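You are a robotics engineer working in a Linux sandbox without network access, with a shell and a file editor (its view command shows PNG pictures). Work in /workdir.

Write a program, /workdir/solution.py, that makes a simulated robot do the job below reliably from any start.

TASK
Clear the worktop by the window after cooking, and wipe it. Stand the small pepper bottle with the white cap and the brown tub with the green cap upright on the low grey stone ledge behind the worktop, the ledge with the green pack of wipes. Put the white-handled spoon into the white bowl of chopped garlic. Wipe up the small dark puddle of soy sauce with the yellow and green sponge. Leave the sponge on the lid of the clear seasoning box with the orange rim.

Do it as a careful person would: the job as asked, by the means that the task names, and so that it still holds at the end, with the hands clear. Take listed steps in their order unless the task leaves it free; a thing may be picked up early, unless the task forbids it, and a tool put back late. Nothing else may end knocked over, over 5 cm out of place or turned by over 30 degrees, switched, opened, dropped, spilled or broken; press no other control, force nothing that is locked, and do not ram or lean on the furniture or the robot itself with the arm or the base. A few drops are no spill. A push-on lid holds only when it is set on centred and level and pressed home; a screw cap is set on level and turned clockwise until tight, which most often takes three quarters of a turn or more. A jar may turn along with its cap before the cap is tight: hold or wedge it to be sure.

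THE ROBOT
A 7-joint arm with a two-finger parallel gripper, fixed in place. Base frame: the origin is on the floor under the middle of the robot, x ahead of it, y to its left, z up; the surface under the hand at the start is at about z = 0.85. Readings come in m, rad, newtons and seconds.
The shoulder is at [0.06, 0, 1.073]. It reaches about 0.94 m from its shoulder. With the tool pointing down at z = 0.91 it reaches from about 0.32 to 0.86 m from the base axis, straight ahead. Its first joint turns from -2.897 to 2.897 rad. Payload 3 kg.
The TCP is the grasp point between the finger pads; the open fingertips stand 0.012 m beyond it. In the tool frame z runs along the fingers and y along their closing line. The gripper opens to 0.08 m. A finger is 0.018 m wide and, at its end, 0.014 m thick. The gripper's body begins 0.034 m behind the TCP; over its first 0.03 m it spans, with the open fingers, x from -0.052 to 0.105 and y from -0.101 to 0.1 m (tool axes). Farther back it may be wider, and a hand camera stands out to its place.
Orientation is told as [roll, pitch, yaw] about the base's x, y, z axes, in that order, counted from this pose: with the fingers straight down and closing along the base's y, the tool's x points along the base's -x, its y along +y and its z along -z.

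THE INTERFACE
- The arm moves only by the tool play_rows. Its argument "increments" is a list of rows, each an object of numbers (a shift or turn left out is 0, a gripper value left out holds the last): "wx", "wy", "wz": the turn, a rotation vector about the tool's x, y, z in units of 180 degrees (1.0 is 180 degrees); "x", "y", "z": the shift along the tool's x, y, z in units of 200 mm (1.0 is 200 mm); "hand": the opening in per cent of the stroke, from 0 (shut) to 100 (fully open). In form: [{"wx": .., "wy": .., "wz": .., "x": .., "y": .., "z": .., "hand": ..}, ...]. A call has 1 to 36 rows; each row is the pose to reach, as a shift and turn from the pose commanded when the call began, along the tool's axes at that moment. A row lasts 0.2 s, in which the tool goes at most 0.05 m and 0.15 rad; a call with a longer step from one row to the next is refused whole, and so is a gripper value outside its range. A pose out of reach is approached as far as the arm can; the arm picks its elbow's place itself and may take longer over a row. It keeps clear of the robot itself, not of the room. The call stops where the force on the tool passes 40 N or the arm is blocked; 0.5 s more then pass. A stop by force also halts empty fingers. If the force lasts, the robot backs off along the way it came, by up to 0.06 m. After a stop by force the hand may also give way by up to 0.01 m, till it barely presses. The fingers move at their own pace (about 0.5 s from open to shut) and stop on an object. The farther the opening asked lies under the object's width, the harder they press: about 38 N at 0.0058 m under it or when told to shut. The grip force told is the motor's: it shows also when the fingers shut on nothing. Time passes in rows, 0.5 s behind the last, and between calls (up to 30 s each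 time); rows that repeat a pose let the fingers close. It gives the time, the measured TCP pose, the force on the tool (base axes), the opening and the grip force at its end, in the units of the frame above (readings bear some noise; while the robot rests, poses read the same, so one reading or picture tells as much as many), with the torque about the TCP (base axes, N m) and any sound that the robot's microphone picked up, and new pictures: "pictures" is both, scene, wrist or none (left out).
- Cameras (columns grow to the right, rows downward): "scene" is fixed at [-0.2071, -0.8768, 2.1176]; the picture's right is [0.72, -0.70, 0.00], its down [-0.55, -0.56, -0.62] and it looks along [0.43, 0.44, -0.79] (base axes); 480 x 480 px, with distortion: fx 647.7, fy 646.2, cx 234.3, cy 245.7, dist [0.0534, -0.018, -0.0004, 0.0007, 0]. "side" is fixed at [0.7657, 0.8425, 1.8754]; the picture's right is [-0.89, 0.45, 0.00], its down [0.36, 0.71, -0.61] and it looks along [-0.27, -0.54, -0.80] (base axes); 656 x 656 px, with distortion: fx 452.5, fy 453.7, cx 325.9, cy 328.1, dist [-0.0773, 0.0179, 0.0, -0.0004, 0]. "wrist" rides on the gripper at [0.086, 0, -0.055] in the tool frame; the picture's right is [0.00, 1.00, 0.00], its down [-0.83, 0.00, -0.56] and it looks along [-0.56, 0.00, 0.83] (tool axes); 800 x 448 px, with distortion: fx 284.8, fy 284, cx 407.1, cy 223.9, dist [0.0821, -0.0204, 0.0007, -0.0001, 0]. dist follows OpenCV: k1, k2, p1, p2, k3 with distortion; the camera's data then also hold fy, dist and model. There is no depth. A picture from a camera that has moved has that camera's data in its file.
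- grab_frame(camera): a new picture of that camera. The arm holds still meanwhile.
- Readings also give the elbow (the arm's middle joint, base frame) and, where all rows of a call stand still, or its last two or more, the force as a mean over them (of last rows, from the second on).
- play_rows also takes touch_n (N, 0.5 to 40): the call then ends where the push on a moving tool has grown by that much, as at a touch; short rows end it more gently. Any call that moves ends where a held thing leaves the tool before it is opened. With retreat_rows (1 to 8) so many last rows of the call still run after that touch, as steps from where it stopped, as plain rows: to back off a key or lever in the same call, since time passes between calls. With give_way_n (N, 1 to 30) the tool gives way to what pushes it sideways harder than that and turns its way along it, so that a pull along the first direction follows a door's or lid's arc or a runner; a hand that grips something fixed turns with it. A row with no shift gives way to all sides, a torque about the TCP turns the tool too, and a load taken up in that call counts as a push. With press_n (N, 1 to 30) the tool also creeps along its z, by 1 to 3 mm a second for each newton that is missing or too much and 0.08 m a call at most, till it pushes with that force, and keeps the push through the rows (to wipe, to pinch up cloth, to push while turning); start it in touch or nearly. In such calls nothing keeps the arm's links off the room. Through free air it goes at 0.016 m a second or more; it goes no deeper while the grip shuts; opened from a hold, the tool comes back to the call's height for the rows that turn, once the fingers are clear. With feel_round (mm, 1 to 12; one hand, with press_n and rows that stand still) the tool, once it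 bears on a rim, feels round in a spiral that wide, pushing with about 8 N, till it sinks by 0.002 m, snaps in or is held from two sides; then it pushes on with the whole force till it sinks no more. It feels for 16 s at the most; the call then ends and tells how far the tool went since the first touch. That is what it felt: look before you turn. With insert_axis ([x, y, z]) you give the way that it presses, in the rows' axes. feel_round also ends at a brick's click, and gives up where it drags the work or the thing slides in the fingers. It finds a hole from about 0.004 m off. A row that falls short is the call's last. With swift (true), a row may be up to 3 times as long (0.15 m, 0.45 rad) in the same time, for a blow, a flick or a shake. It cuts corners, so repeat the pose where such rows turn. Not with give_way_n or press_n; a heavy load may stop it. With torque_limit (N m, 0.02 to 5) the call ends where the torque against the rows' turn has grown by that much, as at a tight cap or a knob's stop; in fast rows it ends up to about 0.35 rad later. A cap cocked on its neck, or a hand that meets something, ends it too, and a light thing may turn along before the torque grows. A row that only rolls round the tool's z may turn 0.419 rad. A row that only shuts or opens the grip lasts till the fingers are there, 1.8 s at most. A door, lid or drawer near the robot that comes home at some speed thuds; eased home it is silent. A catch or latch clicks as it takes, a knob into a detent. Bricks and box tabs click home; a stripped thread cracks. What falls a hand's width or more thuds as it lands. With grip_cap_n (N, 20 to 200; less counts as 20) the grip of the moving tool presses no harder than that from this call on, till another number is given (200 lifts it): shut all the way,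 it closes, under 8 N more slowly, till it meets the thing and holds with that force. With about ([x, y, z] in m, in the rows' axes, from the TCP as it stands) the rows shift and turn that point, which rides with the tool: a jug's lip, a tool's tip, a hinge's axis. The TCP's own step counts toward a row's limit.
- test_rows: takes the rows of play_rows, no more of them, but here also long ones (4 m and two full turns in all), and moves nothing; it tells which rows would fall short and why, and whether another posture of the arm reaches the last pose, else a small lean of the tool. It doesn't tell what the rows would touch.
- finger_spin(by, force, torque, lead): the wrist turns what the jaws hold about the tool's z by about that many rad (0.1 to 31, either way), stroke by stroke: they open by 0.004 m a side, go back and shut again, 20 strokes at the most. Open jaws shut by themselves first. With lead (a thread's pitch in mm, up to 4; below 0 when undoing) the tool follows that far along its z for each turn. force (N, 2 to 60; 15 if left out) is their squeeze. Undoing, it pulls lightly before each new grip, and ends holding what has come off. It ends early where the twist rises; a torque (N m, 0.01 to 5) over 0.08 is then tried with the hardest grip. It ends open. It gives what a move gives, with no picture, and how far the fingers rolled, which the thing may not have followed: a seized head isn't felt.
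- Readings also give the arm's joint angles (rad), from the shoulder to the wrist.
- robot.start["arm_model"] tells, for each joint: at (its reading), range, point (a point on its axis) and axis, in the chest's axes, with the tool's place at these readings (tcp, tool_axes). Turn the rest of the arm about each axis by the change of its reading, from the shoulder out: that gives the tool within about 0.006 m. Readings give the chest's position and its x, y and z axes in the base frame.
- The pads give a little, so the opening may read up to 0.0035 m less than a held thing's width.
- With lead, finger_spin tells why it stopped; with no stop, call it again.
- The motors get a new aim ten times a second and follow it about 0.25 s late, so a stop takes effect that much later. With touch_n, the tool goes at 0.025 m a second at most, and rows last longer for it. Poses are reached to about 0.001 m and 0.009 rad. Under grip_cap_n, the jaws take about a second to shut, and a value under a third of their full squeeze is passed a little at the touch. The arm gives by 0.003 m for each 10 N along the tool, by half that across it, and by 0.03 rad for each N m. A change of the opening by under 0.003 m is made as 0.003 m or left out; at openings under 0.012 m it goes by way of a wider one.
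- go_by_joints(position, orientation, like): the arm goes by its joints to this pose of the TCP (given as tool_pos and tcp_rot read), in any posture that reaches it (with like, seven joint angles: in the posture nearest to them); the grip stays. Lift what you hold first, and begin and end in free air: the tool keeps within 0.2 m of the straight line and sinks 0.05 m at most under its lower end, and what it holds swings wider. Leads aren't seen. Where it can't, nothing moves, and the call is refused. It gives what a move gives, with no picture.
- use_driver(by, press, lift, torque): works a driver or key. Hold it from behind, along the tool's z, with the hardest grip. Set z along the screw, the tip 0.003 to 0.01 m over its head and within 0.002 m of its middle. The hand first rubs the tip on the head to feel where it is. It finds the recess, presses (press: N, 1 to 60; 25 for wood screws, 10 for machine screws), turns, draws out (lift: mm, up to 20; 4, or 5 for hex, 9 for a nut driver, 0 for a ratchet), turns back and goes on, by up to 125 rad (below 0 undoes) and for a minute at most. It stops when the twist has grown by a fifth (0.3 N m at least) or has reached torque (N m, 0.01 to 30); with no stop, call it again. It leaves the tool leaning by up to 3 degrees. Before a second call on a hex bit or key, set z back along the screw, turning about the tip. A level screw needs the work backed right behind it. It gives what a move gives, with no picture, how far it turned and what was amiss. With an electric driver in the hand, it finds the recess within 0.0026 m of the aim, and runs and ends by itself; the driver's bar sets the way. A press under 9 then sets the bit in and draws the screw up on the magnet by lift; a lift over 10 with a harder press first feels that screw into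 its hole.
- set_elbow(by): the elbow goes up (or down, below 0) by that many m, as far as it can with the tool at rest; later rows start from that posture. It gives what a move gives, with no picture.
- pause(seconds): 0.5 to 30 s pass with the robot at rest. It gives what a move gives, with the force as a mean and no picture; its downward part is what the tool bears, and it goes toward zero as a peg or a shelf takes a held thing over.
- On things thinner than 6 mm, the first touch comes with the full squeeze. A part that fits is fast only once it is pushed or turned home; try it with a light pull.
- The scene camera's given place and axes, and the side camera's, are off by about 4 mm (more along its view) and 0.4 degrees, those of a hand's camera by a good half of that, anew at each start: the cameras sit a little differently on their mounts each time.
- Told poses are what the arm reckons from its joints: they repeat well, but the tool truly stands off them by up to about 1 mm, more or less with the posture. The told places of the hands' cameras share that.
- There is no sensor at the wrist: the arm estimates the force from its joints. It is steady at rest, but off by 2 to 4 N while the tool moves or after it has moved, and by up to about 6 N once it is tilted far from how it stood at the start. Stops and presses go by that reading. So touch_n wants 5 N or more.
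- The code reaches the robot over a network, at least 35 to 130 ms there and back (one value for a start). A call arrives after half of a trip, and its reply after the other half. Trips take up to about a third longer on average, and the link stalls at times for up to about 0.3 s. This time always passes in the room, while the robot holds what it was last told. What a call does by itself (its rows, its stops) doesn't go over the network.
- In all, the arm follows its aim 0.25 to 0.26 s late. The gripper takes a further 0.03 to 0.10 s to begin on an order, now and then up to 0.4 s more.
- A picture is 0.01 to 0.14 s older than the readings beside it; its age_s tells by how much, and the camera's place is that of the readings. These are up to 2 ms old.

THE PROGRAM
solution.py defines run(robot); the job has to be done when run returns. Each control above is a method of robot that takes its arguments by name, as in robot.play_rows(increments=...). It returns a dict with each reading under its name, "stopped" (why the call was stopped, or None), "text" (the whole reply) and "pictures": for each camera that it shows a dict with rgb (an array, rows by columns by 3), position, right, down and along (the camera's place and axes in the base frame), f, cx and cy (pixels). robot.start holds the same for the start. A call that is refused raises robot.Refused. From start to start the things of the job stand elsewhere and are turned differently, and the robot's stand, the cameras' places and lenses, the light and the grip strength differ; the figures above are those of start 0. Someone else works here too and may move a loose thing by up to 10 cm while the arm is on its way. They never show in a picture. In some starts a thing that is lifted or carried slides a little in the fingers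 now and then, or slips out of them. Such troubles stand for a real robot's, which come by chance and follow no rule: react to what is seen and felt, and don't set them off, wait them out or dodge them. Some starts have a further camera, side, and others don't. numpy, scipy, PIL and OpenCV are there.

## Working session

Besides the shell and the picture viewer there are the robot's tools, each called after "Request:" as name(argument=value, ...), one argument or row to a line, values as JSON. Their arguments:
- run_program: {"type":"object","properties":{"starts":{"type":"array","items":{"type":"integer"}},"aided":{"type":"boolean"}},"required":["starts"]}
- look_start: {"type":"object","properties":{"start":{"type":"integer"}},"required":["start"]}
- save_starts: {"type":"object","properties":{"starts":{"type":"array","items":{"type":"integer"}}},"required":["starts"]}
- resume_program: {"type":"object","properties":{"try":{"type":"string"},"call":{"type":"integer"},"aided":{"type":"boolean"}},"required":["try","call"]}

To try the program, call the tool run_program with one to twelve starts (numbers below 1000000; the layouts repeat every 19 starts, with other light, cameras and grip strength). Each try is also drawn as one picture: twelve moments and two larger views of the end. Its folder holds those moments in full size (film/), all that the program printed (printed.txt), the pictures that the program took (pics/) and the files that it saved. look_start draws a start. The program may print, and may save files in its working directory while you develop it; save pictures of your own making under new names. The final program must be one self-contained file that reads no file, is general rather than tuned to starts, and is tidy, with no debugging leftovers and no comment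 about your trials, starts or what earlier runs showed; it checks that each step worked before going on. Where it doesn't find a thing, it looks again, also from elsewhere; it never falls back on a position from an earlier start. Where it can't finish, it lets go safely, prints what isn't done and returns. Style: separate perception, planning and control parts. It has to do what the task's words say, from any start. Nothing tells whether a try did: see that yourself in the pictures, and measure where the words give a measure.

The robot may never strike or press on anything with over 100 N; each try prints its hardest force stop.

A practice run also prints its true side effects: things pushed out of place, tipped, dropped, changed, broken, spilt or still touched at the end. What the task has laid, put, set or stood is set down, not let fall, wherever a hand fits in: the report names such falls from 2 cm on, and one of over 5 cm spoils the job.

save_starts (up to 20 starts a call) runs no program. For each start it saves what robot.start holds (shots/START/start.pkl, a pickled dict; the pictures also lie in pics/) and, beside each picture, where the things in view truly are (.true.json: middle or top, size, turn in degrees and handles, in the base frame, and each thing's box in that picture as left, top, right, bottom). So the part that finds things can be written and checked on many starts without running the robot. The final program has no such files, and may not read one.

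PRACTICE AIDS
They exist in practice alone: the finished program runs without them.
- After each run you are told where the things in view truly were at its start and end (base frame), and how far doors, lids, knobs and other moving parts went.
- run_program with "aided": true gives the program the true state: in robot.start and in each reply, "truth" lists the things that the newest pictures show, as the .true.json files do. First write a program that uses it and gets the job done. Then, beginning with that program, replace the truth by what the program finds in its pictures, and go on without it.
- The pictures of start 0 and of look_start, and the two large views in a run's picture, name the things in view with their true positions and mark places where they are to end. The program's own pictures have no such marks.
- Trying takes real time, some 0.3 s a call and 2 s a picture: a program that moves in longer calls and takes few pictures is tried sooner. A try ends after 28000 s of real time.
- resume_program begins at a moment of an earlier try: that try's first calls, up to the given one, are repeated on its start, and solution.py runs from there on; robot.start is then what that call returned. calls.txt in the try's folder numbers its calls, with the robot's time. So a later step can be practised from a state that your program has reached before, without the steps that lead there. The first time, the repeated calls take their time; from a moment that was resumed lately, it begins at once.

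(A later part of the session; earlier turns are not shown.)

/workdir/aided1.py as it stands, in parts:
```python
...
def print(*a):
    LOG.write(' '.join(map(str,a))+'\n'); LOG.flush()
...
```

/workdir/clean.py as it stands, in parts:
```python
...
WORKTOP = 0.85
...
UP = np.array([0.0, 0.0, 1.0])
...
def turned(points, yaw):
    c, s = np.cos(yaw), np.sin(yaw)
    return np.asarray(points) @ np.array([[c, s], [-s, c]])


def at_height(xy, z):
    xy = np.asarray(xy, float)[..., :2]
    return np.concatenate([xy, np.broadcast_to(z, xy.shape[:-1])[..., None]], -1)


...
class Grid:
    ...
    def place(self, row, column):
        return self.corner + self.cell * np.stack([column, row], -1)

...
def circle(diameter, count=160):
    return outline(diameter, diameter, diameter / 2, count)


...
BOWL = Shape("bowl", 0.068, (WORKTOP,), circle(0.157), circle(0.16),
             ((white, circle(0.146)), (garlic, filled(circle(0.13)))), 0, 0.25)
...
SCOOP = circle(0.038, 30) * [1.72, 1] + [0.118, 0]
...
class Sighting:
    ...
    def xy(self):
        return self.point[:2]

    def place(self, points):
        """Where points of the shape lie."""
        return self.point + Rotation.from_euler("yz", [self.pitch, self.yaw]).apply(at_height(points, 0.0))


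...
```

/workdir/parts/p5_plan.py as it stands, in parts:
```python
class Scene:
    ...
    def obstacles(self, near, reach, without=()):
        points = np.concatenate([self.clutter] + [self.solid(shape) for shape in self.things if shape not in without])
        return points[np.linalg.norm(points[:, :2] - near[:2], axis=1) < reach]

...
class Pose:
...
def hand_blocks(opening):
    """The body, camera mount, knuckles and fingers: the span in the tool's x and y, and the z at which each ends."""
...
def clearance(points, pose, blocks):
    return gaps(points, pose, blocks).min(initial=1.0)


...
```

Request:
run_program(
  starts=[41,42,43,47,49,51,40,44],
  aided=true,
)

```text
start 41: the program ran to its end; ended at 195 s after 126 calls; force stops 0; side effects: sponge was laid on the spill, not wiped over it; picture: runs/020_start41/film.png
truly, at the start (base frame, m): white pepper bottle middle [0.439, -0.069, 0.903], turned 156.0 degrees; stone ledge top [0.74, 0.28, 0.885], turned -90.0 degrees; chicken powder tub middle [0.366, 0.221, 0.895], turned 114.0 degrees; white-handled spoon middle [0.471, 0.124, 0.934], turned 78.0 degrees; white bowl middle [0.449, -0.221, 0.884], turned -14.0 degrees; sponge middle [0.377, -0.623, 0.866]; seasoning box top top [0.436, 0.056, 0.932], turned -90.0 degrees; lid middle [0.366, 0.221, 0.935], turned 114.0 degrees; wipes pack lid middle [0.622, 0.196, 0.95], turned to -0.0 degrees (shut 0.0, open 150.0); wipes lid frame middle [0.622, 0.197, 0.947], turned -90.0 degrees; seasoning box lid middle [0.436, 0.056, 0.93], turned to -0.0 degrees (shut 0.0, open 105.0); kitchen wipes pack middle [0.62, 0.197, 0.915]; seasoning box clasp middle [0.534, 0.056, 0.935], turned to 88.0 degrees (shut 0.0, open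 90.0); pepper cup middle [0.393, 0.086, 0.889], turned -90.0 degrees; stock cup middle [0.472, 0.086, 0.889], turned -90.0 degrees; little plastic spoon middle [0.431, 0.056, 0.886], turned -142.0 degrees
truly, at the end (base frame, m): white pepper bottle middle [0.707, -0.043, 0.938], turned 115.0 degrees; stone ledge top [0.74, 0.28, 0.885], turned -90.0 degrees; chicken powder tub middle [0.366, 0.221, 0.895], turned 114.0 degrees; white-handled spoon middle [0.468, -0.182, 0.915], turned -121.0 degrees; white bowl middle [0.449, -0.221, 0.884], turned -14.0 degrees; sponge middle [0.377, -0.623, 0.866]; seasoning box top top [0.436, 0.056, 0.932], turned -90.0 degrees; lid middle [0.603, -0.017, 0.973], turned -90.0 degrees; five-spice jar middle [0.603, -0.017, 0.933], turned -90.0 degrees; lid middle [0.682, -0.196, 1.111], turned -125.0 degrees; soy sauce bottle middle [0.682, -0.196, 1.001], turned -125.0 degrees; seasoning box clasp middle [0.534, 0.056, 0.935], turned to 88.0 degrees (shut 0.0, open 90.0); sugar cup middle [0.472, 0.024, 0.889], turned -90.0 degrees; seasoning box lid middle [0.436, 0.056, 0.93], turned to -0.0 degrees (shut 0.0, open 105.0); lid middle [0.707, -0.043, 0.986], turned 115.0 degrees; light switch rocker middle [0.65, -0.306, 0.967], turned to 7.0 degrees (shut -7.0, open 7.0)
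truly, parts that move: wipes pack lid turns from 0 (shut) to 150 (open) degrees: -0 at the start, -0 to -0 on the way, -0 at the end; seasoning box lid turns from 0 (shut) to 105 (open) degrees: -0 at the start, -0 to -0 on the way, -0 at the end; seasoning box clasp turns from 0 (shut) to 90 (open) degrees: 88 at the start, 88 to 88 on the way, 88 at the end; light switch rocker turns from -7 (shut) to 7 (open) degrees: 7 at the start, 7 to 7 on the way, 7 at the end
spoon [None]

start 42: the program ran to its end; ended at 276 s after 181 calls; force stops 4, the hardest at 40 N; side effects: spoon was dropped, not set down; sponge was laid on the spill, not wiped over it; white-handled spoon was let fall 18 cm into its place; picture: runs/020_start42/film.png
truly, at the start (base frame, m): white pepper bottle middle [0.267, 0.25, 0.903], turned 176.0 degrees; stone ledge top [0.255, 0.721, 0.885], turned -45.0 degrees; chicken powder tub middle [0.001, 0.462, 0.895], turned 2.0 degrees; white-handled spoon middle [0.197, 0.386, 0.939], turned 62.0 degrees; white bowl middle [0.369, 0.127, 0.884], turned 15.0 degrees; sponge middle [0.583, -0.165, 0.866]; seasoning box top top [0.198, 0.348, 0.932], turned -45.0 degrees; lid middle [0.368, 0.415, 0.973], turned -45.0 degrees; lid middle [0.55, 0.344, 1.111], turned -80.0 degrees; lid middle [0.267, 0.25, 0.951], turned 176.0 degrees; five-spice jar middle [0.368, 0.415, 0.933], turned -45.0 degrees; seasoning box clasp middle [0.267, 0.418, 0.935], turned to 88.0 degrees (shut 0.0, open 90.0); seasoning box lid middle [0.198, 0.348, 0.93], turned to -0.0 degrees (shut 0.0, open 105.0); soy sauce bottle middle [0.55, 0.344, 1.001], turned -80.0 degrees; sugar cup middle [0.246, 0.351, 0.889], turned -45.0 degrees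; stock cup middle [0.202, 0.395, 0.889], turned -45.0 degrees
truly, at the end (base frame, m): white pepper bottle middle [0.458, 0.471, 0.938], turned 133.0 degrees; stone ledge top [0.255, 0.721, 0.885], turned -45.0 degrees; chicken powder tub middle [0.001, 0.462, 0.895], turned 2.0 degrees; white-handled spoon middle [0.275, 0.188, 0.857], turned 34.0 degrees; white bowl middle [0.369, 0.127, 0.884], turned 15.0 degrees; sponge middle [0.583, -0.165, 0.866]; seasoning box top top [0.198, 0.349, 0.932], turned -45.0 degrees; seasoning box lid middle [0.198, 0.349, 0.93], turned to -0.0 degrees (shut 0.0, open 105.0); lid middle [0.368, 0.415, 0.973], turned -45.0 degrees; salt cup middle [0.19, 0.295, 0.889], turned -45.0 degrees; seasoning box clasp middle [0.267, 0.418, 0.935], turned to 87.3 degrees (shut 0.0, open 90.0); sugar cup middle [0.247, 0.351, 0.889], turned -45.0 degrees; lid middle [0.55, 0.344, 1.111], turned -80.0 degrees; little plastic spoon middle [0.195, 0.344, 0.885], turned -99.0 degrees; seasoning box middle [0.2, 0.351, 0.889], turned -45.0 degrees; pepper cup middle [0.145, 0.34, 0.889], turned -46.0 degrees
truly, parts that move: seasoning box clasp turns from 0 (shut) to 90 (open) degrees: 88 at the start, 87.3 to 88 on the way, 87.3 at the end; seasoning box lid turns from 0 (shut) to 105 (open) degrees: -0 at the start, -0 to -0 on the way, -0 at the end; light switch rocker turns from -7 (shut) to 7 (open) degrees: 7 at the start, 7 to 7 on the way, 7 at the end; wipes pack lid turns from 0 (shut) to 150 (open) degrees: -0 at the start, -0 to -0 on the way, -0 at the end
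spoon [Setback('the arm was stopped: stopped in row 7: the force on the tool passed its limit at 40 N (the readings are from after the stop); the commanded pose is now the measured one')]

start 43: the program ran to its end; ended at 198 s after 126 calls; force stops 0; side effects: sponge was laid on the spill, not wiped over it; picture: runs/020_start43/film.png
truly, at the start (base frame, m): white pepper bottle middle [0.362, 0.277, 0.903], turned 49.0 degrees; stone ledge top [0.325, 0.721, 0.885], turned -45.0 degrees; chicken powder tub middle [0.155, 0.446, 0.895], turned -41.0 degrees; white-handled spoon middle [0.26, 0.365, 0.94], turned 79.0 degrees; white bowl middle [0.461, 0.154, 0.884], turned 13.0 degrees; sponge middle [0.624, -0.111, 0.866]; seasoning box top top [0.268, 0.348, 0.932], turned -45.0 degrees; wipes pack lid middle [0.301, 0.578, 0.951], turned to -0.0 degrees (shut 0.0, open 150.0); lid middle [0.155, 0.446, 0.935], turned -41.0 degrees; wipes lid frame middle [0.3, 0.579, 0.947], turned -45.0 degrees; kitchen wipes pack middle [0.299, 0.578, 0.915]; seasoning box clasp middle [0.337, 0.418, 0.935], turned to 88.0 degrees (shut 0.0, open 90.0); seasoning box lid middle [0.268, 0.348, 0.93], turned to -0.0 degrees (shut 0.0, open 105.0); lid middle [0.438, 0.415, 0.973], turned -45.0 degrees; stock cup middle [0.273, 0.395, 0.889], turned -45.0 degrees; pepper cup middle [0.217, 0.339, 0.889], turned -45.0 degrees
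truly, at the end (base frame, m): white pepper bottle middle [0.529, 0.468, 0.938], turned -9.0 degrees; chicken powder tub middle [0.155, 0.446, 0.895], turned -41.0 degrees; white-handled spoon middle [0.45, 0.192, 0.914], turned -75.0 degrees; white bowl middle [0.462, 0.153, 0.884], turned 13.0 degrees; sponge middle [0.624, -0.111, 0.866]; seasoning box top top [0.268, 0.348, 0.932], turned -45.0 degrees; lid middle [0.438, 0.415, 0.973], turned -45.0 degrees; lid middle [0.621, 0.344, 1.111], turned -80.0 degrees; five-spice jar middle [0.438, 0.415, 0.933], turned -45.0 degrees; soy sauce bottle middle [0.621, 0.344, 1.001], turned -80.0 degrees; sugar cup middle [0.317, 0.351, 0.889], turned -45.0 degrees; seasoning box lid middle [0.268, 0.348, 0.93], turned to -0.0 degrees (shut 0.0, open 105.0); seasoning box clasp middle [0.337, 0.418, 0.935], turned to 88.0 degrees (shut 0.0, open 90.0); light switch rocker middle [0.676, 0.244, 0.967], turned to 7.0 degrees (shut -7.0, open 7.0); salt cup middle [0.261, 0.295, 0.889], turned -45.0 degrees; lid middle [0.529, 0.468, 0.986], turned -9.0 degrees
truly, parts that move: wipes pack lid turns from 0 (shut) to 150 (open) degrees: -0 at the start, -0 to -0 on the way, -0 at the end; seasoning box clasp turns from 0 (shut) to 90 (open) degrees: 88 at the start, 88 to 88 on the way, 88 at the end; seasoning box lid turns from 0 (shut) to 105 (open) degrees: -0 at the start, -0 to -0 on the way, -0 at the end; light switch rocker turns from -7 (shut) to 7 (open) degrees: 7 at the start, 7 to 7 on the way, 7 at the end
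spoon [None]

start 47: the program ran to its end; ended at 297 s after 189 calls; force stops 0; side effects: garlic bowl was pushed out of place; sponge was laid on the spill, not wiped over it; picture: runs/020_start47/film.png
truly, at the start (base frame, m): white pepper bottle middle [0.389, 0.301, 0.903], turned -133.0 degrees; chicken powder tub middle [0.147, 0.427, 0.895], turned 96.0 degrees; white-handled spoon middle [0.233, 0.362, 0.94], turned 24.0 degrees; white bowl middle [0.416, 0.143, 0.884], turned 33.0 degrees; sponge middle [0.663, -0.196, 0.866]; seasoning box top top [0.268, 0.348, 0.932], turned -45.0 degrees; lid middle [0.621, 0.344, 1.111], turned -80.0 degrees; soy sauce bottle middle [0.621, 0.344, 1.001], turned -80.0 degrees; lid middle [0.389, 0.301, 0.951], turned -133.0 degrees; light switch rocker middle [0.676, 0.244, 0.967], turned to 7.0 degrees (shut -7.0, open 7.0); lid middle [0.438, 0.415, 0.973], turned -45.0 degrees; five-spice jar middle [0.438, 0.415, 0.933], turned -45.0 degrees; starch bag middle [0.684, 0.158, 0.934], turned -42.0 degrees; seasoning box clasp middle [0.338, 0.418, 0.935], turned to 88.0 degrees (shut 0.0, open 90.0); seasoning box lid middle [0.268, 0.348, 0.93], turned to -0.0 degrees (shut 0.0, open 105.0); crumpled tissue middle [0.63, 0.089, 0.872], its own corners [[0.615, 0.059, 0.854], [0.636, 0.08, 0.853], [0.662, 0.128, 0.851], [0.609, 0.113, 0.864]], 26% lying open
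truly, at the end (base frame, m): white pepper bottle middle [0.531, 0.471, 0.938], turned -162.0 degrees; chicken powder tub middle [0.147, 0.427, 0.895], turned 96.0 degrees; white-handled spoon middle [0.278, 0.179, 0.856], turned 66.0 degrees; white bowl middle [0.467, 0.149, 0.884], turned 33.0 degrees; sponge middle [0.663, -0.196, 0.866]; seasoning box top top [0.268, 0.348, 0.932], turned -45.0 degrees; seasoning box lid middle [0.268, 0.348, 0.93], turned to -0.0 degrees (shut 0.0, open 105.0); salt cup middle [0.26, 0.294, 0.889], turned -46.0 degrees; little plastic spoon middle [0.265, 0.343, 0.885], turned -99.0 degrees; sugar cup middle [0.318, 0.351, 0.889], turned -45.0 degrees; pepper cup middle [0.216, 0.339, 0.889], turned -45.0 degrees; seasoning box middle [0.27, 0.35, 0.889], turned -45.0 degrees; seasoning box clasp middle [0.338, 0.418, 0.935], turned to 86.9 degrees (shut 0.0, open 90.0); lid middle [0.438, 0.415, 0.973], turned -45.0 degrees; stock cup middle [0.273, 0.395, 0.889], turned -45.0 degrees; lid middle [0.147, 0.427, 0.935], turned 96.0 degrees
truly, parts that move: light switch rocker turns from -7 (shut) to 7 (open) degrees: 7 at the start, 7 to 7 on the way, 7 at the end; seasoning box clasp turns from 0 (shut) to 90 (open) degrees: 88 at the start, 86.9 to 88 on the way, 86.9 at the end; seasoning box lid turns from 0 (shut) to 105 (open) degrees: -0 at the start, -0 to -0 on the way, -0 at the end; wipes pack lid turns from 0 (shut) to 150 (open) degrees: -0 at the start, -0 to -0 on the way, -0 at the end
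spoon [Setback('the fingers did not get round the spoon')]

start 49: the program ran to its end; ended at 274 s after 176 calls; force stops 0; side effects: spoon was dropped, not set down; sponge was laid on the spill, not wiped over it; white-handled spoon was let fall 9 cm into its place; picture: runs/020_start49/film.png
truly, at the start (base frame, m): white pepper bottle middle [0.369, 0.293, 0.903], turned -47.0 degrees; stone ledge top [0.325, 0.721, 0.885], turned -45.0 degrees; chicken powder tub middle [0.138, 0.484, 0.895], turned 41.0 degrees; white-handled spoon middle [0.247, 0.351, 0.94], turned 1.0 degrees; white bowl middle [0.442, 0.144, 0.884], turned -41.0 degrees; sponge middle [0.699, -0.217, 0.866]; seasoning box top top [0.268, 0.348, 0.932], turned -45.0 degrees; lid middle [0.369, 0.293, 0.951], turned -47.0 degrees; lid middle [0.438, 0.415, 0.973], turned -45.0 degrees; lid middle [0.621, 0.344, 1.111], turned -80.0 degrees; seasoning box clasp middle [0.337, 0.418, 0.935], turned to 88.0 degrees (shut 0.0, open 90.0); seasoning box lid middle [0.268, 0.348, 0.93], turned to -0.0 degrees (shut 0.0, open 105.0); five-spice jar middle [0.438, 0.415, 0.933], turned -45.0 degrees; sugar cup middle [0.317, 0.351, 0.889], turned -45.0 degrees; soy sauce bottle middle [0.621, 0.344, 1.001], turned -80.0 degrees; salt cup middle [0.261, 0.295, 0.889], turned -45.0 degrees
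truly, at the end (base frame, m): white pepper bottle middle [0.545, 0.482, 0.938], turned -98.0 degrees; stone ledge top [0.325, 0.721, 0.885], turned -45.0 degrees; chicken powder tub middle [0.138, 0.484, 0.895], turned 41.0 degrees; white-handled spoon middle [0.375, 0.221, 0.9], turned -23.0 degrees; white bowl middle [0.442, 0.144, 0.884], turned -41.0 degrees; sponge middle [0.699, -0.217, 0.866]; seasoning box top top [0.268, 0.348, 0.932], turned -45.0 degrees; seasoning box lid middle [0.268, 0.348, 0.93], turned to -0.0 degrees (shut 0.0, open 105.0); lid middle [0.438, 0.415, 0.973], turned -45.0 degrees; lid middle [0.621, 0.344, 1.111], turned -80.0 degrees; seasoning box clasp middle [0.337, 0.418, 0.935], turned to 88.0 degrees (shut 0.0, open 90.0); salt cup middle [0.261, 0.295, 0.889], turned -45.0 degrees; sugar cup middle [0.317, 0.351, 0.889], turned -45.0 degrees; five-spice jar middle [0.438, 0.415, 0.933], turned -45.0 degrees; little plastic spoon middle [0.265, 0.344, 0.886], turned -97.0 degrees; seasoning box middle [0.27, 0.35, 0.889], turned -45.0 degrees
truly, parts that move: seasoning box clasp turns from 0 (shut) to 90 (open) degrees: 88 at the start, 88 to 88 on the way, 88 at the end; seasoning box lid turns from 0 (shut) to 105 (open) degrees: -0 at the start, -0 to -0 on the way, -0 at the end; wipes pack lid turns from 0 (shut) to 150 (open) degrees: -0 at the start, -0 to -0 on the way, -0 at the end; light switch rocker turns from -7 (shut) to 7 (open) degrees: 7 at the start, 7 to 7 on the way, 7 at the end
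spoon [Setback('there is no room for the hand')]

start 51: the program ran to its end; ended at 222 s after 147 calls; force stops 0; side effects: spoon was dropped, not set down; sponge was laid on the spill, not wiped over it; white-handled spoon was let fall 20 cm into its place; picture: runs/020_start51/film.png
truly, at the start (base frame, m): white pepper bottle middle [0.344, 0.332, 0.903], turned -142.0 degrees; stone ledge top [0.325, 0.792, 0.885], turned -45.0 degrees; chicken powder tub middle [0.126, 0.467, 0.895], turned -110.0 degrees; white-handled spoon middle [0.247, 0.422, 0.94], turned 71.0 degrees; white bowl middle [0.434, 0.206, 0.884], turned 7.0 degrees; sponge middle [0.743, -0.117, 0.866]; seasoning box top top [0.268, 0.419, 0.932], turned -45.0 degrees; lid middle [0.621, 0.414, 1.111], turned -80.0 degrees; light switch rocker middle [0.676, 0.314, 0.967], turned to 7.0 degrees (shut -7.0, open 7.0); crumpled tissue middle [0.63, 0.16, 0.872], its own corners [[0.615, 0.13, 0.854], [0.636, 0.151, 0.853], [0.662, 0.199, 0.851], [0.609, 0.184, 0.864]], 26% lying open; starch bag middle [0.684, 0.229, 0.934], turned -42.0 degrees; lid middle [0.344, 0.332, 0.951], turned -142.0 degrees; soy sauce bottle middle [0.621, 0.414, 1.001], turned -80.0 degrees; lid middle [0.894, -0.025, 1.117], turned -45.0 degrees; lid middle [0.438, 0.486, 0.973], turned -45.0 degrees; noodle packet middle [0.785, 0.049, 0.866], turned -37.0 degrees
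truly, at the end (base frame, m): white pepper bottle middle [0.574, 0.55, 0.938], turned -167.0 degrees; stone ledge top [0.325, 0.792, 0.885], turned -45.0 degrees; chicken powder tub middle [0.126, 0.467, 0.895], turned -110.0 degrees; white-handled spoon middle [0.392, 0.241, 0.857], turned 56.0 degrees; white bowl middle [0.434, 0.206, 0.884], turned 7.0 degrees; sponge middle [0.743, -0.117, 0.866]; seasoning box top top [0.268, 0.419, 0.932], turned -45.0 degrees; lid middle [0.621, 0.414, 1.111], turned -80.0 degrees; seasoning box lid middle [0.268, 0.419, 0.93], turned to -0.0 degrees (shut 0.0, open 105.0); salt cup middle [0.261, 0.365, 0.889], turned -45.0 degrees; lid middle [0.438, 0.486, 0.973], turned -45.0 degrees; light switch rocker middle [0.676, 0.314, 0.967], turned to 7.0 degrees (shut -7.0, open 7.0); crumpled tissue middle [0.63, 0.16, 0.872], its own corners [[0.615, 0.13, 0.854], [0.636, 0.151, 0.853], [0.662, 0.199, 0.851], [0.609, 0.184, 0.864]], 26% lying open; sugar cup middle [0.317, 0.421, 0.889], turned -45.0 degrees; soy sauce bottle middle [0.621, 0.414, 1.001], turned -80.0 degrees; little plastic spoon middle [0.265, 0.415, 0.886], turned -97.0 degrees
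truly, parts that move: light switch rocker turns from -7 (shut) to 7 (open) degrees: 7 at the start, 7 to 7 on the way, 7 at the end; seasoning box lid turns from 0 (shut) to 105 (open) degrees: -0 at the start, -0 to -0 on the way, -0 at the end; seasoning box clasp turns from 0 (shut) to 90 (open) degrees: 88 at the start, 88 to 88 on the way, 88 at the end; wipes pack lid turns from 0 (shut) to 150 (open) degrees: -0 at the start, -0 to -0 on the way, -0 at the end
spoon [Setback('there is no room for the hand')]

start 40: the program ran to its end; ended at 188 s after 127 calls; force stops 0; side effects: sponge was laid on the spill, not wiped over it; picture: runs/020_start40/film.png
truly, at the start (base frame, m): white pepper bottle middle [0.41, -0.01, 0.903], turned -90.0 degrees; stone ledge top [0.69, 0.33, 0.885], turned -90.0 degrees; chicken powder tub middle [0.344, 0.291, 0.895], turned -39.0 degrees; white-handled spoon middle [0.392, 0.109, 0.94], turned -123.0 degrees; white bowl middle [0.374, -0.167, 0.884], turned 112.0 degrees; sponge middle [0.299, -0.516, 0.866]; seasoning box top top [0.386, 0.106, 0.932], turned -90.0 degrees; seasoning box clasp middle [0.484, 0.106, 0.935], turned to 88.0 degrees (shut 0.0, open 90.0); lid middle [0.554, 0.034, 0.973], turned -90.0 degrees; wipes pack lid middle [0.572, 0.246, 0.951], turned to -0.0 degrees (shut 0.0, open 150.0); wipes lid frame middle [0.572, 0.247, 0.947], turned -90.0 degrees; seasoning box lid middle [0.386, 0.106, 0.93], turned to -0.0 degrees (shut 0.0, open 105.0); lid middle [0.41, -0.01, 0.951], turned -90.0 degrees; kitchen wipes pack middle [0.57, 0.247, 0.915]; five-spice jar middle [0.554, 0.034, 0.933], turned -90.0 degrees; stock cup middle [0.422, 0.136, 0.889],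 turned -90.0 degrees
truly, at the end (base frame, m): white pepper bottle middle [0.674, 0.07, 0.938], turned -122.0 degrees; chicken powder tub middle [0.344, 0.291, 0.895], turned -39.0 degrees; white-handled spoon middle [0.393, -0.134, 0.916], turned -120.0 degrees; white bowl middle [0.373, -0.168, 0.884], turned 112.0 degrees; sponge middle [0.299, -0.516, 0.866]; seasoning box top top [0.386, 0.106, 0.932], turned -90.0 degrees; lid middle [0.554, 0.034, 0.973], turned -90.0 degrees; five-spice jar middle [0.554, 0.034, 0.933], turned -90.0 degrees; lid middle [0.632, -0.146, 1.111], turned -125.0 degrees; soy sauce bottle middle [0.632, -0.146, 1.001], turned -125.0 degrees; seasoning box lid middle [0.386, 0.106, 0.93], turned to -0.0 degrees (shut 0.0, open 105.0); sugar cup middle [0.422, 0.074, 0.889], turned -90.0 degrees; seasoning box clasp middle [0.484, 0.106, 0.935], turned to 88.0 degrees (shut 0.0, open 90.0); salt cup middle [0.343, 0.074, 0.889], turned -90.0 degrees; light switch rocker middle [0.601, -0.256, 0.967], turned to 7.0 degrees (shut -7.0, open 7.0); little plastic spoon middle [0.381, 0.106, 0.886], turned -142.0 degrees
truly, parts that move: seasoning box clasp turns from 0 (shut) to 90 (open) degrees: 88 at the start, 88 to 88 on the way, 88 at the end; wipes pack lid turns from 0 (shut) to 150 (open) degrees: -0 at the start, -0 to -0 on the way, -0 at the end; seasoning box lid turns from 0 (shut) to 105 (open) degrees: -0 at the start, -0 to -0 on the way, -0 at the end; light switch rocker turns from -7 (shut) to 7 (open) degrees: 7 at the start, 7 to 7 on the way, 7 at the end
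spoon [None]

start 44: the program ran to its end; ended at 202 s after 132 calls; force stops 0; side effects: sponge was laid on the spill, not wiped over it; picture: runs/020_start44/film.png
truly, at the start (base frame, m): white pepper bottle middle [0.399, -0.1, 0.903], turned 3.0 degrees; stone ledge top [0.74, 0.23, 0.885], turned -90.0 degrees; chicken powder tub middle [0.38, 0.17, 0.895], turned -90.0 degrees; white-handled spoon middle [0.423, 0.053, 0.94], turned -8.0 degrees; white bowl middle [0.398, -0.257, 0.884], turned -11.0 degrees; sponge middle [0.346, -0.679, 0.866]; seasoning box top top [0.436, 0.006, 0.932], turned -90.0 degrees; lid middle [0.399, -0.1, 0.951], turned 3.0 degrees; crumpled tissue middle [0.509, -0.433, 0.872], its own corners [[0.477, -0.443, 0.854], [0.507, -0.443, 0.853], [0.559, -0.428, 0.851], [0.511, -0.401, 0.864]], 26% lying open; lid middle [0.682, -0.246, 1.111], turned -125.0 degrees; light switch rocker middle [0.65, -0.356, 0.967], turned to 7.0 degrees (shut -7.0, open 7.0); starch bag middle [0.595, -0.422, 0.934], turned -87.0 degrees; salt cup middle [0.393, -0.026, 0.889], turned -90.0 degrees
truly, at the end (base frame, m): white pepper bottle middle [0.724, -0.088, 0.938], turned -57.0 degrees; stone ledge top [0.74, 0.23, 0.885], turned -90.0 degrees; chicken powder tub middle [0.38, 0.17, 0.895], turned -90.0 degrees; white-handled spoon middle [0.409, -0.214, 0.914], turned -104.0 degrees; white bowl middle [0.398, -0.257, 0.884], turned -11.0 degrees; sponge middle [0.346, -0.679, 0.866]; seasoning box top top [0.436, 0.006, 0.932], turned -90.0 degrees; seasoning box lid middle [0.436, 0.006, 0.93], turned to -0.0 degrees (shut 0.0, open 105.0); salt cup middle [0.393, -0.026, 0.889], turned -90.0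 degrees; lid middle [0.603, -0.067, 0.973], turned -90.0 degrees; sugar cup middle [0.472, -0.026, 0.889], turned -90.0 degrees; seasoning box clasp middle [0.534, 0.006, 0.935], turned to 88.0 degrees (shut 0.0, open 90.0); little plastic spoon middle [0.431, 0.006, 0.886], turned -142.0 degrees; five-spice jar middle [0.603, -0.067, 0.933], turned -90.0 degrees; seasoning box middle [0.439, 0.006, 0.889], turned -90.0 degrees; pepper cup middle [0.393, 0.036, 0.889], turned -90.0 degrees
truly, parts that move: light switch rocker turns from -7 (shut) to 7 (open) degrees: 7 at the start, 7 to 7 on the way, 7 at the end; seasoning box lid turns from 0 (shut) to 105 (open) degrees: -0 at the start, -0 to -0 on the way, -0 at the end; seasoning box clasp turns from 0 (shut) to 90 (open) degrees: 88 at the start, 88 to 88 on the way, 88 at the end; wipes pack lid turns from 0 (shut) to 150 (open) degrees: -0 at the start, -0 to -0 on the way, -0 at the end
spoon [None]
```

```bash
cd /workdir && for s in 42 47; do echo == $s; grep -v ' q \[' runs/020_start$s/log.txt | grep -B7 -A200 DROPPED | grep -vE 'unwind|let_go|find bowl|grip  0.036' | head -36 | cut -c1-190; done; for s in 49 51 41 43 40 44; do echo == $s; grep -v ' q \[' runs/020_start$s/log.txt | grep -B4 -A12 DROPPED | grep -E 'DROP|spoon|bowl' | cut -c1-170|head -7; done
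```

```text
== 42
  297 t 126.0 grip  0.000 -> None P(0.178 0.353 0.946 y61 p0 tw-1.0) w0.0135 g27.8 F [-0.9 -0.9  1. ] elb1.40
  297 t 126.0    clearance 0.073
  297 t 126.0 plan_spoon_in_bowl   -> P(0.310 0.187 0.936 y315 p15 tw-2.2)
  297 t 126.0 plan_carrying_height   P(0.178 0.354 0.946 y422 p0 tw-1.0) P(0.178 0.354 0.986 y-27 p0 tw-2.5) -> 0.986
  297 t 126.0 plan_carrying_height   P(0.178 0.353 0.946 y61 p0 tw-1.0) P(0.178 0.354 0.986 y-27 p0 tw-2.5) -> 0.986
  305 t 130.7 find_again bowl S(0.368 0.129 0.918 y0 p0 s0.88) -> None
  305 t 130.7 plan_carrying_height   P(0.178 0.353 0.987 y-27 p0 tw-2.5) P(0.314 0.202 1.068 y30 p0 tw-0.9) -> 1.068
  316 t 137.6 DROPPED spoon P(0.268 0.253 1.067 y11 p0 tw-1.5) [('white-handled spoon', [0.275, 0.188, 0.857], 0, 34.0), ('little plastic spoon', [0.195, 0.344, 0.886], 61, -97.0)]
  350 t 151.4 find spoon [0.268 0.253] 0.170 -> S(0.239 0.167 0.850 y394 p3 s0.73)
  351 t 151.4    clearance 0.007
  351 t 151.4 plan_grasp  spoon -> P(0.206 0.144 0.864 y394 p0 tw-1.0)
  367 t 161.9 find_again spoon S(0.239 0.167 0.850 y394 p3 s0.73) -> S(0.244 0.168 0.844 y394 p0 s0.63)
  367 t 161.9    clearance 0.007
  367 t 161.9 plan_grasp  spoon 0.592 -> P(0.209 0.145 0.864 y394 p0 tw-1.0)
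  411 t 170.0   STOP stopped in row 7: the force on the tool passed its limit at 40 N (the readings are from after the stop); the commanded pose is now the measured one P(0.266 0.200 0.897 y
  637 t 184.7 find spoon [0.267 0.185] 0.170 -> S(0.239 0.166 0.850 y34 p2 s0.82)
  638 t 184.7    clearance 0.008
  638 t 184.7 plan_grasp  spoon -> P(0.206 0.144 0.864 y34 p0 tw-1.0)
  751 t 196.3 find_again spoon S(0.239 0.166 0.850 y34 p2 s0.82) -> S(0.242 0.168 0.847 y34 p1 s0.63)
  751 t 196.3    clearance 0.007
  751 t 196.3 plan_grasp  spoon 0.599 -> P(0.208 0.145 0.864 y34 p0 tw-1.0)
  926 t 204.2   STOP stopped in row 7: the force on the tool passed its limit at 40 N (the readings are from after the stop); the commanded pose is now the measured one P(0.265 0.200 0.898 y
 1135 t 219.1 find spoon [0.265 0.184] 0.170 -> S(0.239 0.166 0.851 y394 p3 s0.83)
 1136 t 219.1    clearance 0.008
 1136 t 219.1 plan_grasp  spoon -> P(0.206 0.144 0.864 y394 p0 tw-1.0)
 1298 t 231.3 find_again spoon S(0.239 0.166 0.851 y394 p3 s0.83) -> S(0.243 0.168 0.845 y394 p0 s0.64)
 1298 t 231.3    clearance 0.007
 1298 t 231.3 plan_grasp  spoon 0.595 -> P(0.207 0.145 0.864 y394 p0 tw-1.0)
 1411 t 239.2   STOP stopped in row 7: the force on the tool passed its limit at 40 N (the readings are from after the stop); the commanded pose is now the measured one P(0.264 0.200 0.897 y
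 1622 t 254.1 find spoon [0.265 0.184] 0.170 -> S(0.238 0.166 0.853 y34 p3 s0.83)
 1624 t 254.1    clearance 0.009
 1624 t 254.1 plan_grasp  spoon -> P(0.205 0.143 0.864 y34 p0 tw-1.0)
 1767 t 265.5 find_again spoon S(0.238 0.166 0.853 y34 p3 s0.83) -> S(0.243 0.167 0.847 y34 p1 s0.63)
 1767 t 265.5    clearance 0.008
 1767 t 265.5 plan_grasp  spoon 0.597 -> P(0.207 0.144 0.864 y34 p0 tw-1.0)
 1871 t 271.5   STOP stopped in row 7: the force on the tool passed its limit at 40 N (the readings are from after the stop); the commanded pose is now the measured one P(0.265 0.200 0.898 y
== 47
  351 t 127.7 plan_carrying_height   P(0.195 0.347 0.946 y384 p0 tw-1.6) P(0.195 0.347 0.986 y-30 p0 tw-2.5) -> 0.996
  351 t 127.7 plan_carrying_height   P(0.195 0.347 0.947 y24 p-0 tw-1.6) P(0.195 0.347 0.996 y-30 p0 tw-2.5) -> 0.996
  361 t 132.1 find_again bowl S(0.417 0.146 0.918 y0 p0 s0.91) -> S(0.412 0.155 0.918 y0 p0 s0.58)
  361 t 132.1    clearance 0.066
  361 t 132.1 plan_spoon_in_bowl   -> P(0.346 0.187 0.936 y330 p16 tw-1.9)
  361 t 132.1 plan_carrying_height   P(0.195 0.348 0.996 y-30 p0 tw-2.5) P(0.346 0.187 0.986 y330 p16 tw-1.9) -> 1.016
  442 t 138.3 DROPPED spoon P(0.279 0.259 1.016 y-30 p9 tw-2.2) [('white-handled spoon', [0.278, 0.179, 0.856], 172, 66.0), ('little plastic spoon', [0.265, 0.344, 0.886], 61, -97.0)]
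  700 t 153.6 find spoon [0.278 0.259] 0.170 -> S(0.261 0.141 0.846 y426 p-7 s0.60)
  701 t 153.6    clearance 0.004
  701 t 153.6 plan_grasp  spoon -> P(0.245 0.104 0.864 y426 p-0 tw-0.1)
  821 t 165.1 find_again spoon S(0.261 0.141 0.846 y426 p-7 s0.60) -> S(0.260 0.142 0.853 y425 p-2 s0.65)
  821 t 165.1    clearance 0.004
  821 t 165.1 plan_grasp  spoon 1.155 -> P(0.243 0.110 0.864 y425 p-0 tw-0.2)
  944 t 174.8 lower  P(0.243 0.110 0.864 y425 p-0 tw-0.2) -> True P(0.304 0.147 0.882 y65 p-1 tw-0.2) w0.0360 g0.1 F [0.4 0.1 4. ] elb1.37
 1249 t 192.1 find spoon [0.272 0.173] 0.170 -> S(0.261 0.140 0.850 y66 p-4 s0.81)
 1250 t 192.1    clearance 0.024
 1250 t 192.1 plan_grasp  spoon -> P(0.253 0.122 0.864 y66 p-0 tw-0.2)
 1430 t 205.6 find_again spoon S(0.261 0.140 0.850 y66 p-4 s0.81) -> S(0.260 0.143 0.853 y65 p-2 s0.68)
 1430 t 205.6    clearance 0.024
 1430 t 205.6 plan_grasp  spoon 1.142 -> P(0.251 0.126 0.864 y65 p-0 tw-0.2)
 1574 t 215.7 lower  P(0.251 0.126 0.864 y65 p-0 tw-0.2) -> True P(0.299 0.157 0.882 y65 p-0 tw-0.2) w0.0360 g0.1 F [-0.4 -0.6  0.3] elb1.37
 1793 t 232.1 find spoon [0.272 0.171] 0.170 -> S(0.261 0.141 0.849 y66 p-4 s0.80)
 1794 t 232.1    clearance 0.018
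 1794 t 232.1 plan_grasp  spoon -> P(0.261 0.141 0.864 y66 p-0 tw-0.2)
 1944 t 244.0 find_again spoon S(0.261 0.141 0.849 y66 p-4 s0.80) -> S(0.260 0.145 0.846 y65 p-4 s0.62)
 1944 t 244.0    clearance 0.018
 1944 t 244.0 plan_grasp  spoon 1.140 -> P(0.260 0.143 0.864 y65 p-0 tw-0.3)
 2092 t 253.7 lower  P(0.260 0.143 0.864 y65 p-0 tw-0.3) -> True P(0.291 0.166 0.871 y65 p0 tw-0.3) w0.0360 g0.1 F [-0.2 -1.   1.2] elb1.38
 2367 t 271.4 find spoon [0.272 0.17 ] 0.170 -> S(0.261 0.140 0.851 y425 p-3 s0.80)
 2368 t 271.4    clearance 0.024
 2368 t 271.4 plan_grasp  spoon -> P(0.261 0.140 0.864 y425 p-0 tw-0.3)
 2546 t 282.9 find_again spoon S(0.261 0.140 0.851 y425 p-3 s0.80) -> S(0.260 0.145 0.848 y425 p-4 s0.63)
 2546 t 282.9    clearance 0.024
 2546 t 282.9 plan_grasp  spoon 1.138 -> P(0.260 0.144 0.864 y425 p-0 tw-0.3)
 2698 t 292.6 lower  P(0.260 0.144 0.864 y425 p-0 tw-0.3) -> True P(0.292 0.167 0.871 y65 p0 tw-0.3) w0.0360 g0.0 F [ 0.7 -0.3  2.1] elb1.38
 2776 t 297.2 attempt  put_spoon_in_bowl -> the fingers did not get round the spoon P(0.292 0.167 1.165 y65 p0 tw-0.3) w0.0360 g0.0 F [ 0.7  0.6 -0.9] elb1.31
== 49
  354 t 133.9 find_again bowl S(0.443 0.143 0.918 y0 p0 s0.91) -> S(0.443 0.157 0.918 y0 p0 s0.79)
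  354 t 133.9 plan_spoon_in_bowl   -> P(0.385 0.201 0.936 y315 p17 tw-2.1)
  370 t 141.3 DROPPED spoon P(0.385 0.201 1.017 y-45 p16 tw-2.1) [('white-handled spoon', [0.375, 0.221, 0.9], 26, -23.0)]
  390 t 152.4 find bowl [0.443 0.143] 0.170 -> S(0.443 0.143 0.918 y0 p0 s0.69)
  409 t 157.9 find spoon [0.384 0.202] 0.170 -> S(0.340 0.236 0.879 y336 p-29 s0.70)
  410 t 157.9 plan_grasp  spoon -> P(0.352 0.230 0.884 y516 p12 tw1.3)
  430 t 172.8 find_again spoon S(0.340 0.236 0.879 y336 p-29 s0.70) -> S(0.341 0.239 0.880 y337 p-28 s0.50)
== 51
  390 t 133.8 find_again bowl S(0.435 0.206 0.918 y0 p0 s0.89) -> None
  404 t 140.9 DROPPED spoon P(0.333 0.313 1.069 y10 p-0 tw-1.5) [('white-handled spoon', [0.392, 0.241, 0.857], 0, 56.0), ('little plastic spoon', [0.265, 0.415, 0.886], 
  417 t 148.2 find bowl [0.435 0.206] 0.170 -> S(0.436 0.206 0.918 y0 p0 s0.87)
  437 t 154.9 find spoon [0.333 0.313] 0.170 -> S(0.368 0.201 0.858 y416 p0 s0.53)
  458 t 168.5 find bowl [0.436 0.206] 0.170 -> S(0.436 0.206 0.918 y0 p0 s0.87)
  480 t 173.7 find spoon [0.384 0.226] 0.170 -> S(0.368 0.201 0.856 y416 p-0 s0.48)
== 41
  310 t 141.4 find_again bowl S(0.447 -0.220 0.918 y0 p0 s0.91) -> S(0.452 -0.207 0.918 y0 p0 s0.80)
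  310 t 141.4 plan_spoon_in_bowl   -> P(0.447 -0.137 0.936 y270 p6 tw-2.0)
  322 t 146.9 DROPPED spoon P(0.456 -0.018 1.077 y-89 p3 tw-2.3) [('white-handled spoon', [0.464, 0.001, 0.934], 13, -88.0), ('little plastic spoon', [0.431, 0.056, 0.886
  339 t 156.7 find bowl [ 0.447 -0.22 ] 0.170 -> S(0.447 -0.220 0.918 y0 p0 s0.92)
  359 t 162.7 find spoon [ 0.456 -0.017] 0.170 -> S(0.462 0.044 0.939 y272 p12 s0.78)
  361 t 162.7 plan_grasp  spoon -> P(0.461 0.063 0.946 y452 p-0 tw0.7)
  379 t 176.1 find_again spoon S(0.462 0.044 0.939 y272 p12 s0.78) -> S(0.466 0.048 0.926 y272 p26 s0.58)
== 43
  300 t 136.4 find_again bowl S(0.460 0.157 0.918 y0 p0 s0.92) -> S(0.471 0.150 0.918 y0 p0 s0.69)
  300 t 136.4 plan_spoon_in_bowl   -> P(0.402 0.215 0.936 y315 p16 tw-2.1)
  311 t 143.5 DROPPED spoon P(0.383 0.228 1.017 y-44 p14 tw-2.2) [('white-handled spoon', [0.379, 0.217, 0.9], 26, -32.0), ('little plastic spoon', [0.265, 0.344, 0.886],
  327 t 153.6 find bowl [0.46  0.157] 0.170 -> S(0.460 0.158 0.918 y0 p0 s0.74)
  347 t 159.2 find spoon [0.381 0.229] 0.170 -> S(0.346 0.242 0.875 y327 p-27 s0.74)
  348 t 159.2 plan_grasp  spoon -> P(0.357 0.234 0.880 y507 p19 tw1.1)
  368 t 173.6 find_again spoon S(0.346 0.242 0.875 y327 p-27 s0.74) -> S(0.344 0.239 0.879 y330 p-34 s0.55)
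== 40
  312 t 131.1 find_again bowl S(0.375 -0.165 0.918 y0 p0 s0.90) -> S(0.365 -0.172 0.918 y0 p0 s0.64)
  312 t 131.1 plan_spoon_in_bowl   -> P(0.416 -0.094 0.935 y60 p-18 tw0.5)
  324 t 138.1 DROPPED spoon P(0.417 -0.045 1.017 y60 p-14 tw0.4) [('white-handled spoon', [0.395, -0.019, 0.933], 6, -120.0), ('little plastic spoon', [0.381, 0.106, 0.88
  342 t 148.6 find bowl [ 0.375 -0.165] 0.170 -> S(0.375 -0.165 0.918 y0 p0 s0.70)
  364 t 155.6 find spoon [ 0.418 -0.044] 0.170 -> S(0.418 0.020 0.937 y240 p7 s0.75)
  366 t 155.6 plan_grasp  spoon -> P(0.411 0.007 0.946 y420 p-0 tw0.2)
  382 t 168.0 find_again spoon S(0.418 0.020 0.937 y240 p7 s0.75) -> S(0.418 0.022 0.941 y240 p4 s0.65)
== 44
  377 t 139.5 find_again bowl S(0.400 -0.252 0.918 y0 p0 s0.91) -> S(0.410 -0.258 0.918 y0 p0 s0.34)
  377 t 139.5 plan_spoon_in_bowl   -> P(0.379 -0.173 0.936 y285 p17 tw-1.6)
  390 t 146.3 DROPPED spoon P(0.377 -0.032 1.017 y-75 p7 tw-2.0) [('white-handled spoon', [0.383, -0.03, 0.934], 12, -88.0), ('little plastic spoon', [0.431, 0.006, 0.886
  407 t 155.6 find bowl [ 0.4   -0.252] 0.170 -> S(0.400 -0.252 0.918 y0 p0 s0.91)
  427 t 161.6 find spoon [ 0.377 -0.031] 0.170 -> S(0.380 0.018 0.943 y272 p12 s0.77)
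  429 t 161.6 plan_grasp  spoon -> P(0.380 0.018 0.946 y452 p-0 tw0.8)
  444 t 175.3 find_again spoon S(0.380 0.018 0.943 y272 p12 s0.77) -> S(0.380 0.014 0.943 y273 p8 s0.57)
```

```bash
cd /workdir && cp t16.py t20.py && cat >> t20.py <<'E'
cases={43:((0.266,0.350,44),(0.460,0.158),(0.344,0.239,0.879,330,-30)),49:((0.271,0.348,44),(0.443,0.143),(0.341,0.239,0.880,337,-28)),59:((0.387,0.107,0),(0.372,-0.167),(0.471,-0.041,0.874,238,-25))}
for k,(b,w,s) in cases.items():
    K=lambda xy: turned(np.array(xy[:2])-b[:2],-np.radians(b[2]))
    print(k,'bowl',K(w).round(3),'spoon',K(s).round(3),s[3]-b[2])
    W=lambda xy: o+turned(K(xy),a)
    sc.things[BOWL]=Sighting(at_height(W(w),0.918),0,1)
    sp=Sighting(at_height(W(s),s[2]),a+np.radians(s[3]-b[2]),1,np.radians(s[4]))
    pts=np.vstack([sc.obstacles(sp.xy,0.25,without=(BOWL,)),sp.place(SCOOP),at_height(sp.xy+circle(0.21),WORKTOP+0.004),sc.things[BOWL].place(BOWL.body)])
    for al,dz in product((-0.04,0,0.015,0.025),(-0.002,0.004)):
        print('  ',al,dz,[int(1000*clearance(pts,Pose(sp.place([al,0])+dz*UP,sp.yaw+turn,lean*sp.pitch*np.cos(turn)),hand_blocks(0.036))) for turn in (0,np.pi) for lean in (1,0.7,0.4,0)])
E
python t20.py; grep -v ' q \[' runs/020_start43/log.txt | grep -A40 DROPPED | grep -vE 'unwind|let_go|find bowl|grip  0.036' | cut -c1-170 | sed -n 3,18p
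```

```text
43 bowl [ 0.006 -0.273] spoon [-0.021 -0.134] 286
   -0.04 -0.002 [-33, -33, -33, -29, -33, -33, -33, -22]
   -0.04 0.004 [-33, -33, -33, -29, -33, -33, -33, -22]
   0 -0.002 [-29, -29, -29, -18, -21, -12, -3, -15]
   0 0.004 [-29, -29, -28, -12, -18, -10, -2, -13]
   0.015 -0.002 [-29, -29, -27, -11, -9, 0, -1, -12]
   0.015 0.004 [-29, -29, -21, -5, -6, 1, 3, -11]
   0.025 -0.002 [-29, -29, -24, -6, -1, 9, -1, -12]
   0.025 0.004 [-29, -29, -19, 0, 1, 11, 3, -12]
49 bowl [-0.019 -0.267] spoon [-0.025 -0.127] 293
   -0.04 -0.002 [-33, -33, -33, -33, -33, -33, -33, -33]
   -0.04 0.004 [-33, -33, -32, -30, -33, -33, -32, -30]
   0 -0.002 [-29, -29, -29, -17, -27, -22, -16, -14]
   0 0.004 [-29, -29, -25, -11, -23, -19, -15, -11]
   0.015 -0.002 [-29, -29, -25, -10, -17, -11, -6, -11]
   0.015 0.004 [-29, -28, -20, -4, -15, -10, -4, -11]
   0.025 -0.002 [-29, -29, -22, -6, -10, -3, 0, -12]
   0.025 0.004 [-29, -27, -17, 0, -8, -2, 3, -11]
59 bowl [-0.015 -0.274] spoon [ 0.084 -0.148] 238
   -0.04 -0.002 [-33, -33, -31, -29, -33, -33, -31, -23]
   -0.04 0.004 [-33, -33, -31, -29, -33, -33, -31, -23]
   0 -0.002 [-29, -28, -25, -22, -19, -13, -7, -12]
   0 0.004 [-29, -28, -25, -22, -17, -12, -7, -6]
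   0.015 -0.002 [-28, -26, -22, -13, -10, -4, 1, -10]
   0.015 0.004 [-28, -25, -22, -13, -7, -2, 1, -7]
   0.025 -0.002 [-27, -23, -14, -5, -3, 2, 4, -10]
   0.025 0.004 [-27, -22, -14, -5, -1, 3, 9, -7]
  348 t 159.2    clearance -0.001
  348 t 159.2 plan_grasp  spoon -> P(0.357 0.234 0.880 y507 p19 tw1.1)
  368 t 173.6 find_again spoon S(0.346 0.242 0.875 y327 p-27 s0.74) -> S(0.344 0.239 0.879 y330 p-34 s0.55)
  369 t 173.6    clearance 0.002
  369 t 173.6 plan_grasp  spoon 2.572 -> P(0.354 0.233 0.880 y510 p11 tw1.2)
  375 t 177.9 lower  P(0.354 0.233 0.880 y510 p11 tw1.2) -> False P(0.355 0.232 0.879 y150 p11 tw1.2) w0.0361 g0.1 F [-2.5 -2.2  0.1] elb1.40
  377 t 179.1 grip  0.000 -> None P(0.354 0.233 0.879 y150 p11 tw1.2) w0.0136 g42.0 F [-2.7 -2.2  0.1] elb1.40
  377 t 179.1    clearance 0.060
  377 t 179.1 plan_spoon_in_bowl   -> P(0.442 0.225 0.924 y105 p-35 tw0.5)
  377 t 179.1 plan_carrying_height   P(0.354 0.233 0.880 y510 p11 tw1.2) P(0.354 0.233 0.920 y105 p11 tw0.4) -> 1.000
  377 t 179.1 plan_carrying_height   P(0.354 0.233 0.879 y150 p11 tw1.2) P(0.354 0.233 1.000 y105 p11 tw0.4) -> 1.000
  387 t 185.4 find_again bowl S(0.460 0.158 0.918 y0 p0 s0.74) -> S(0.469 0.145 0.918 y0 p0 s0.62)
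  387 t 185.4    clearance 0.060
  387 t 185.4 plan_spoon_in_bowl   -> P(0.442 0.225 0.924 y105 p-35 tw0.5)
  388 t 185.4 plan_carrying_height   P(0.355 0.233 0.999 y105 p11 tw0.4) P(0.442 0.225 0.974 y105 p-35 tw0.5) -> 1.049
  402 t 194.0 lower  P(0.442 0.225 0.924 y105 p-35 tw0.5) -> True P(0.442 0.226 0.933 y105 p-35 tw0.5) w0.0136 g42.0 F [1.2 1.3 2.4] elb1.39
```

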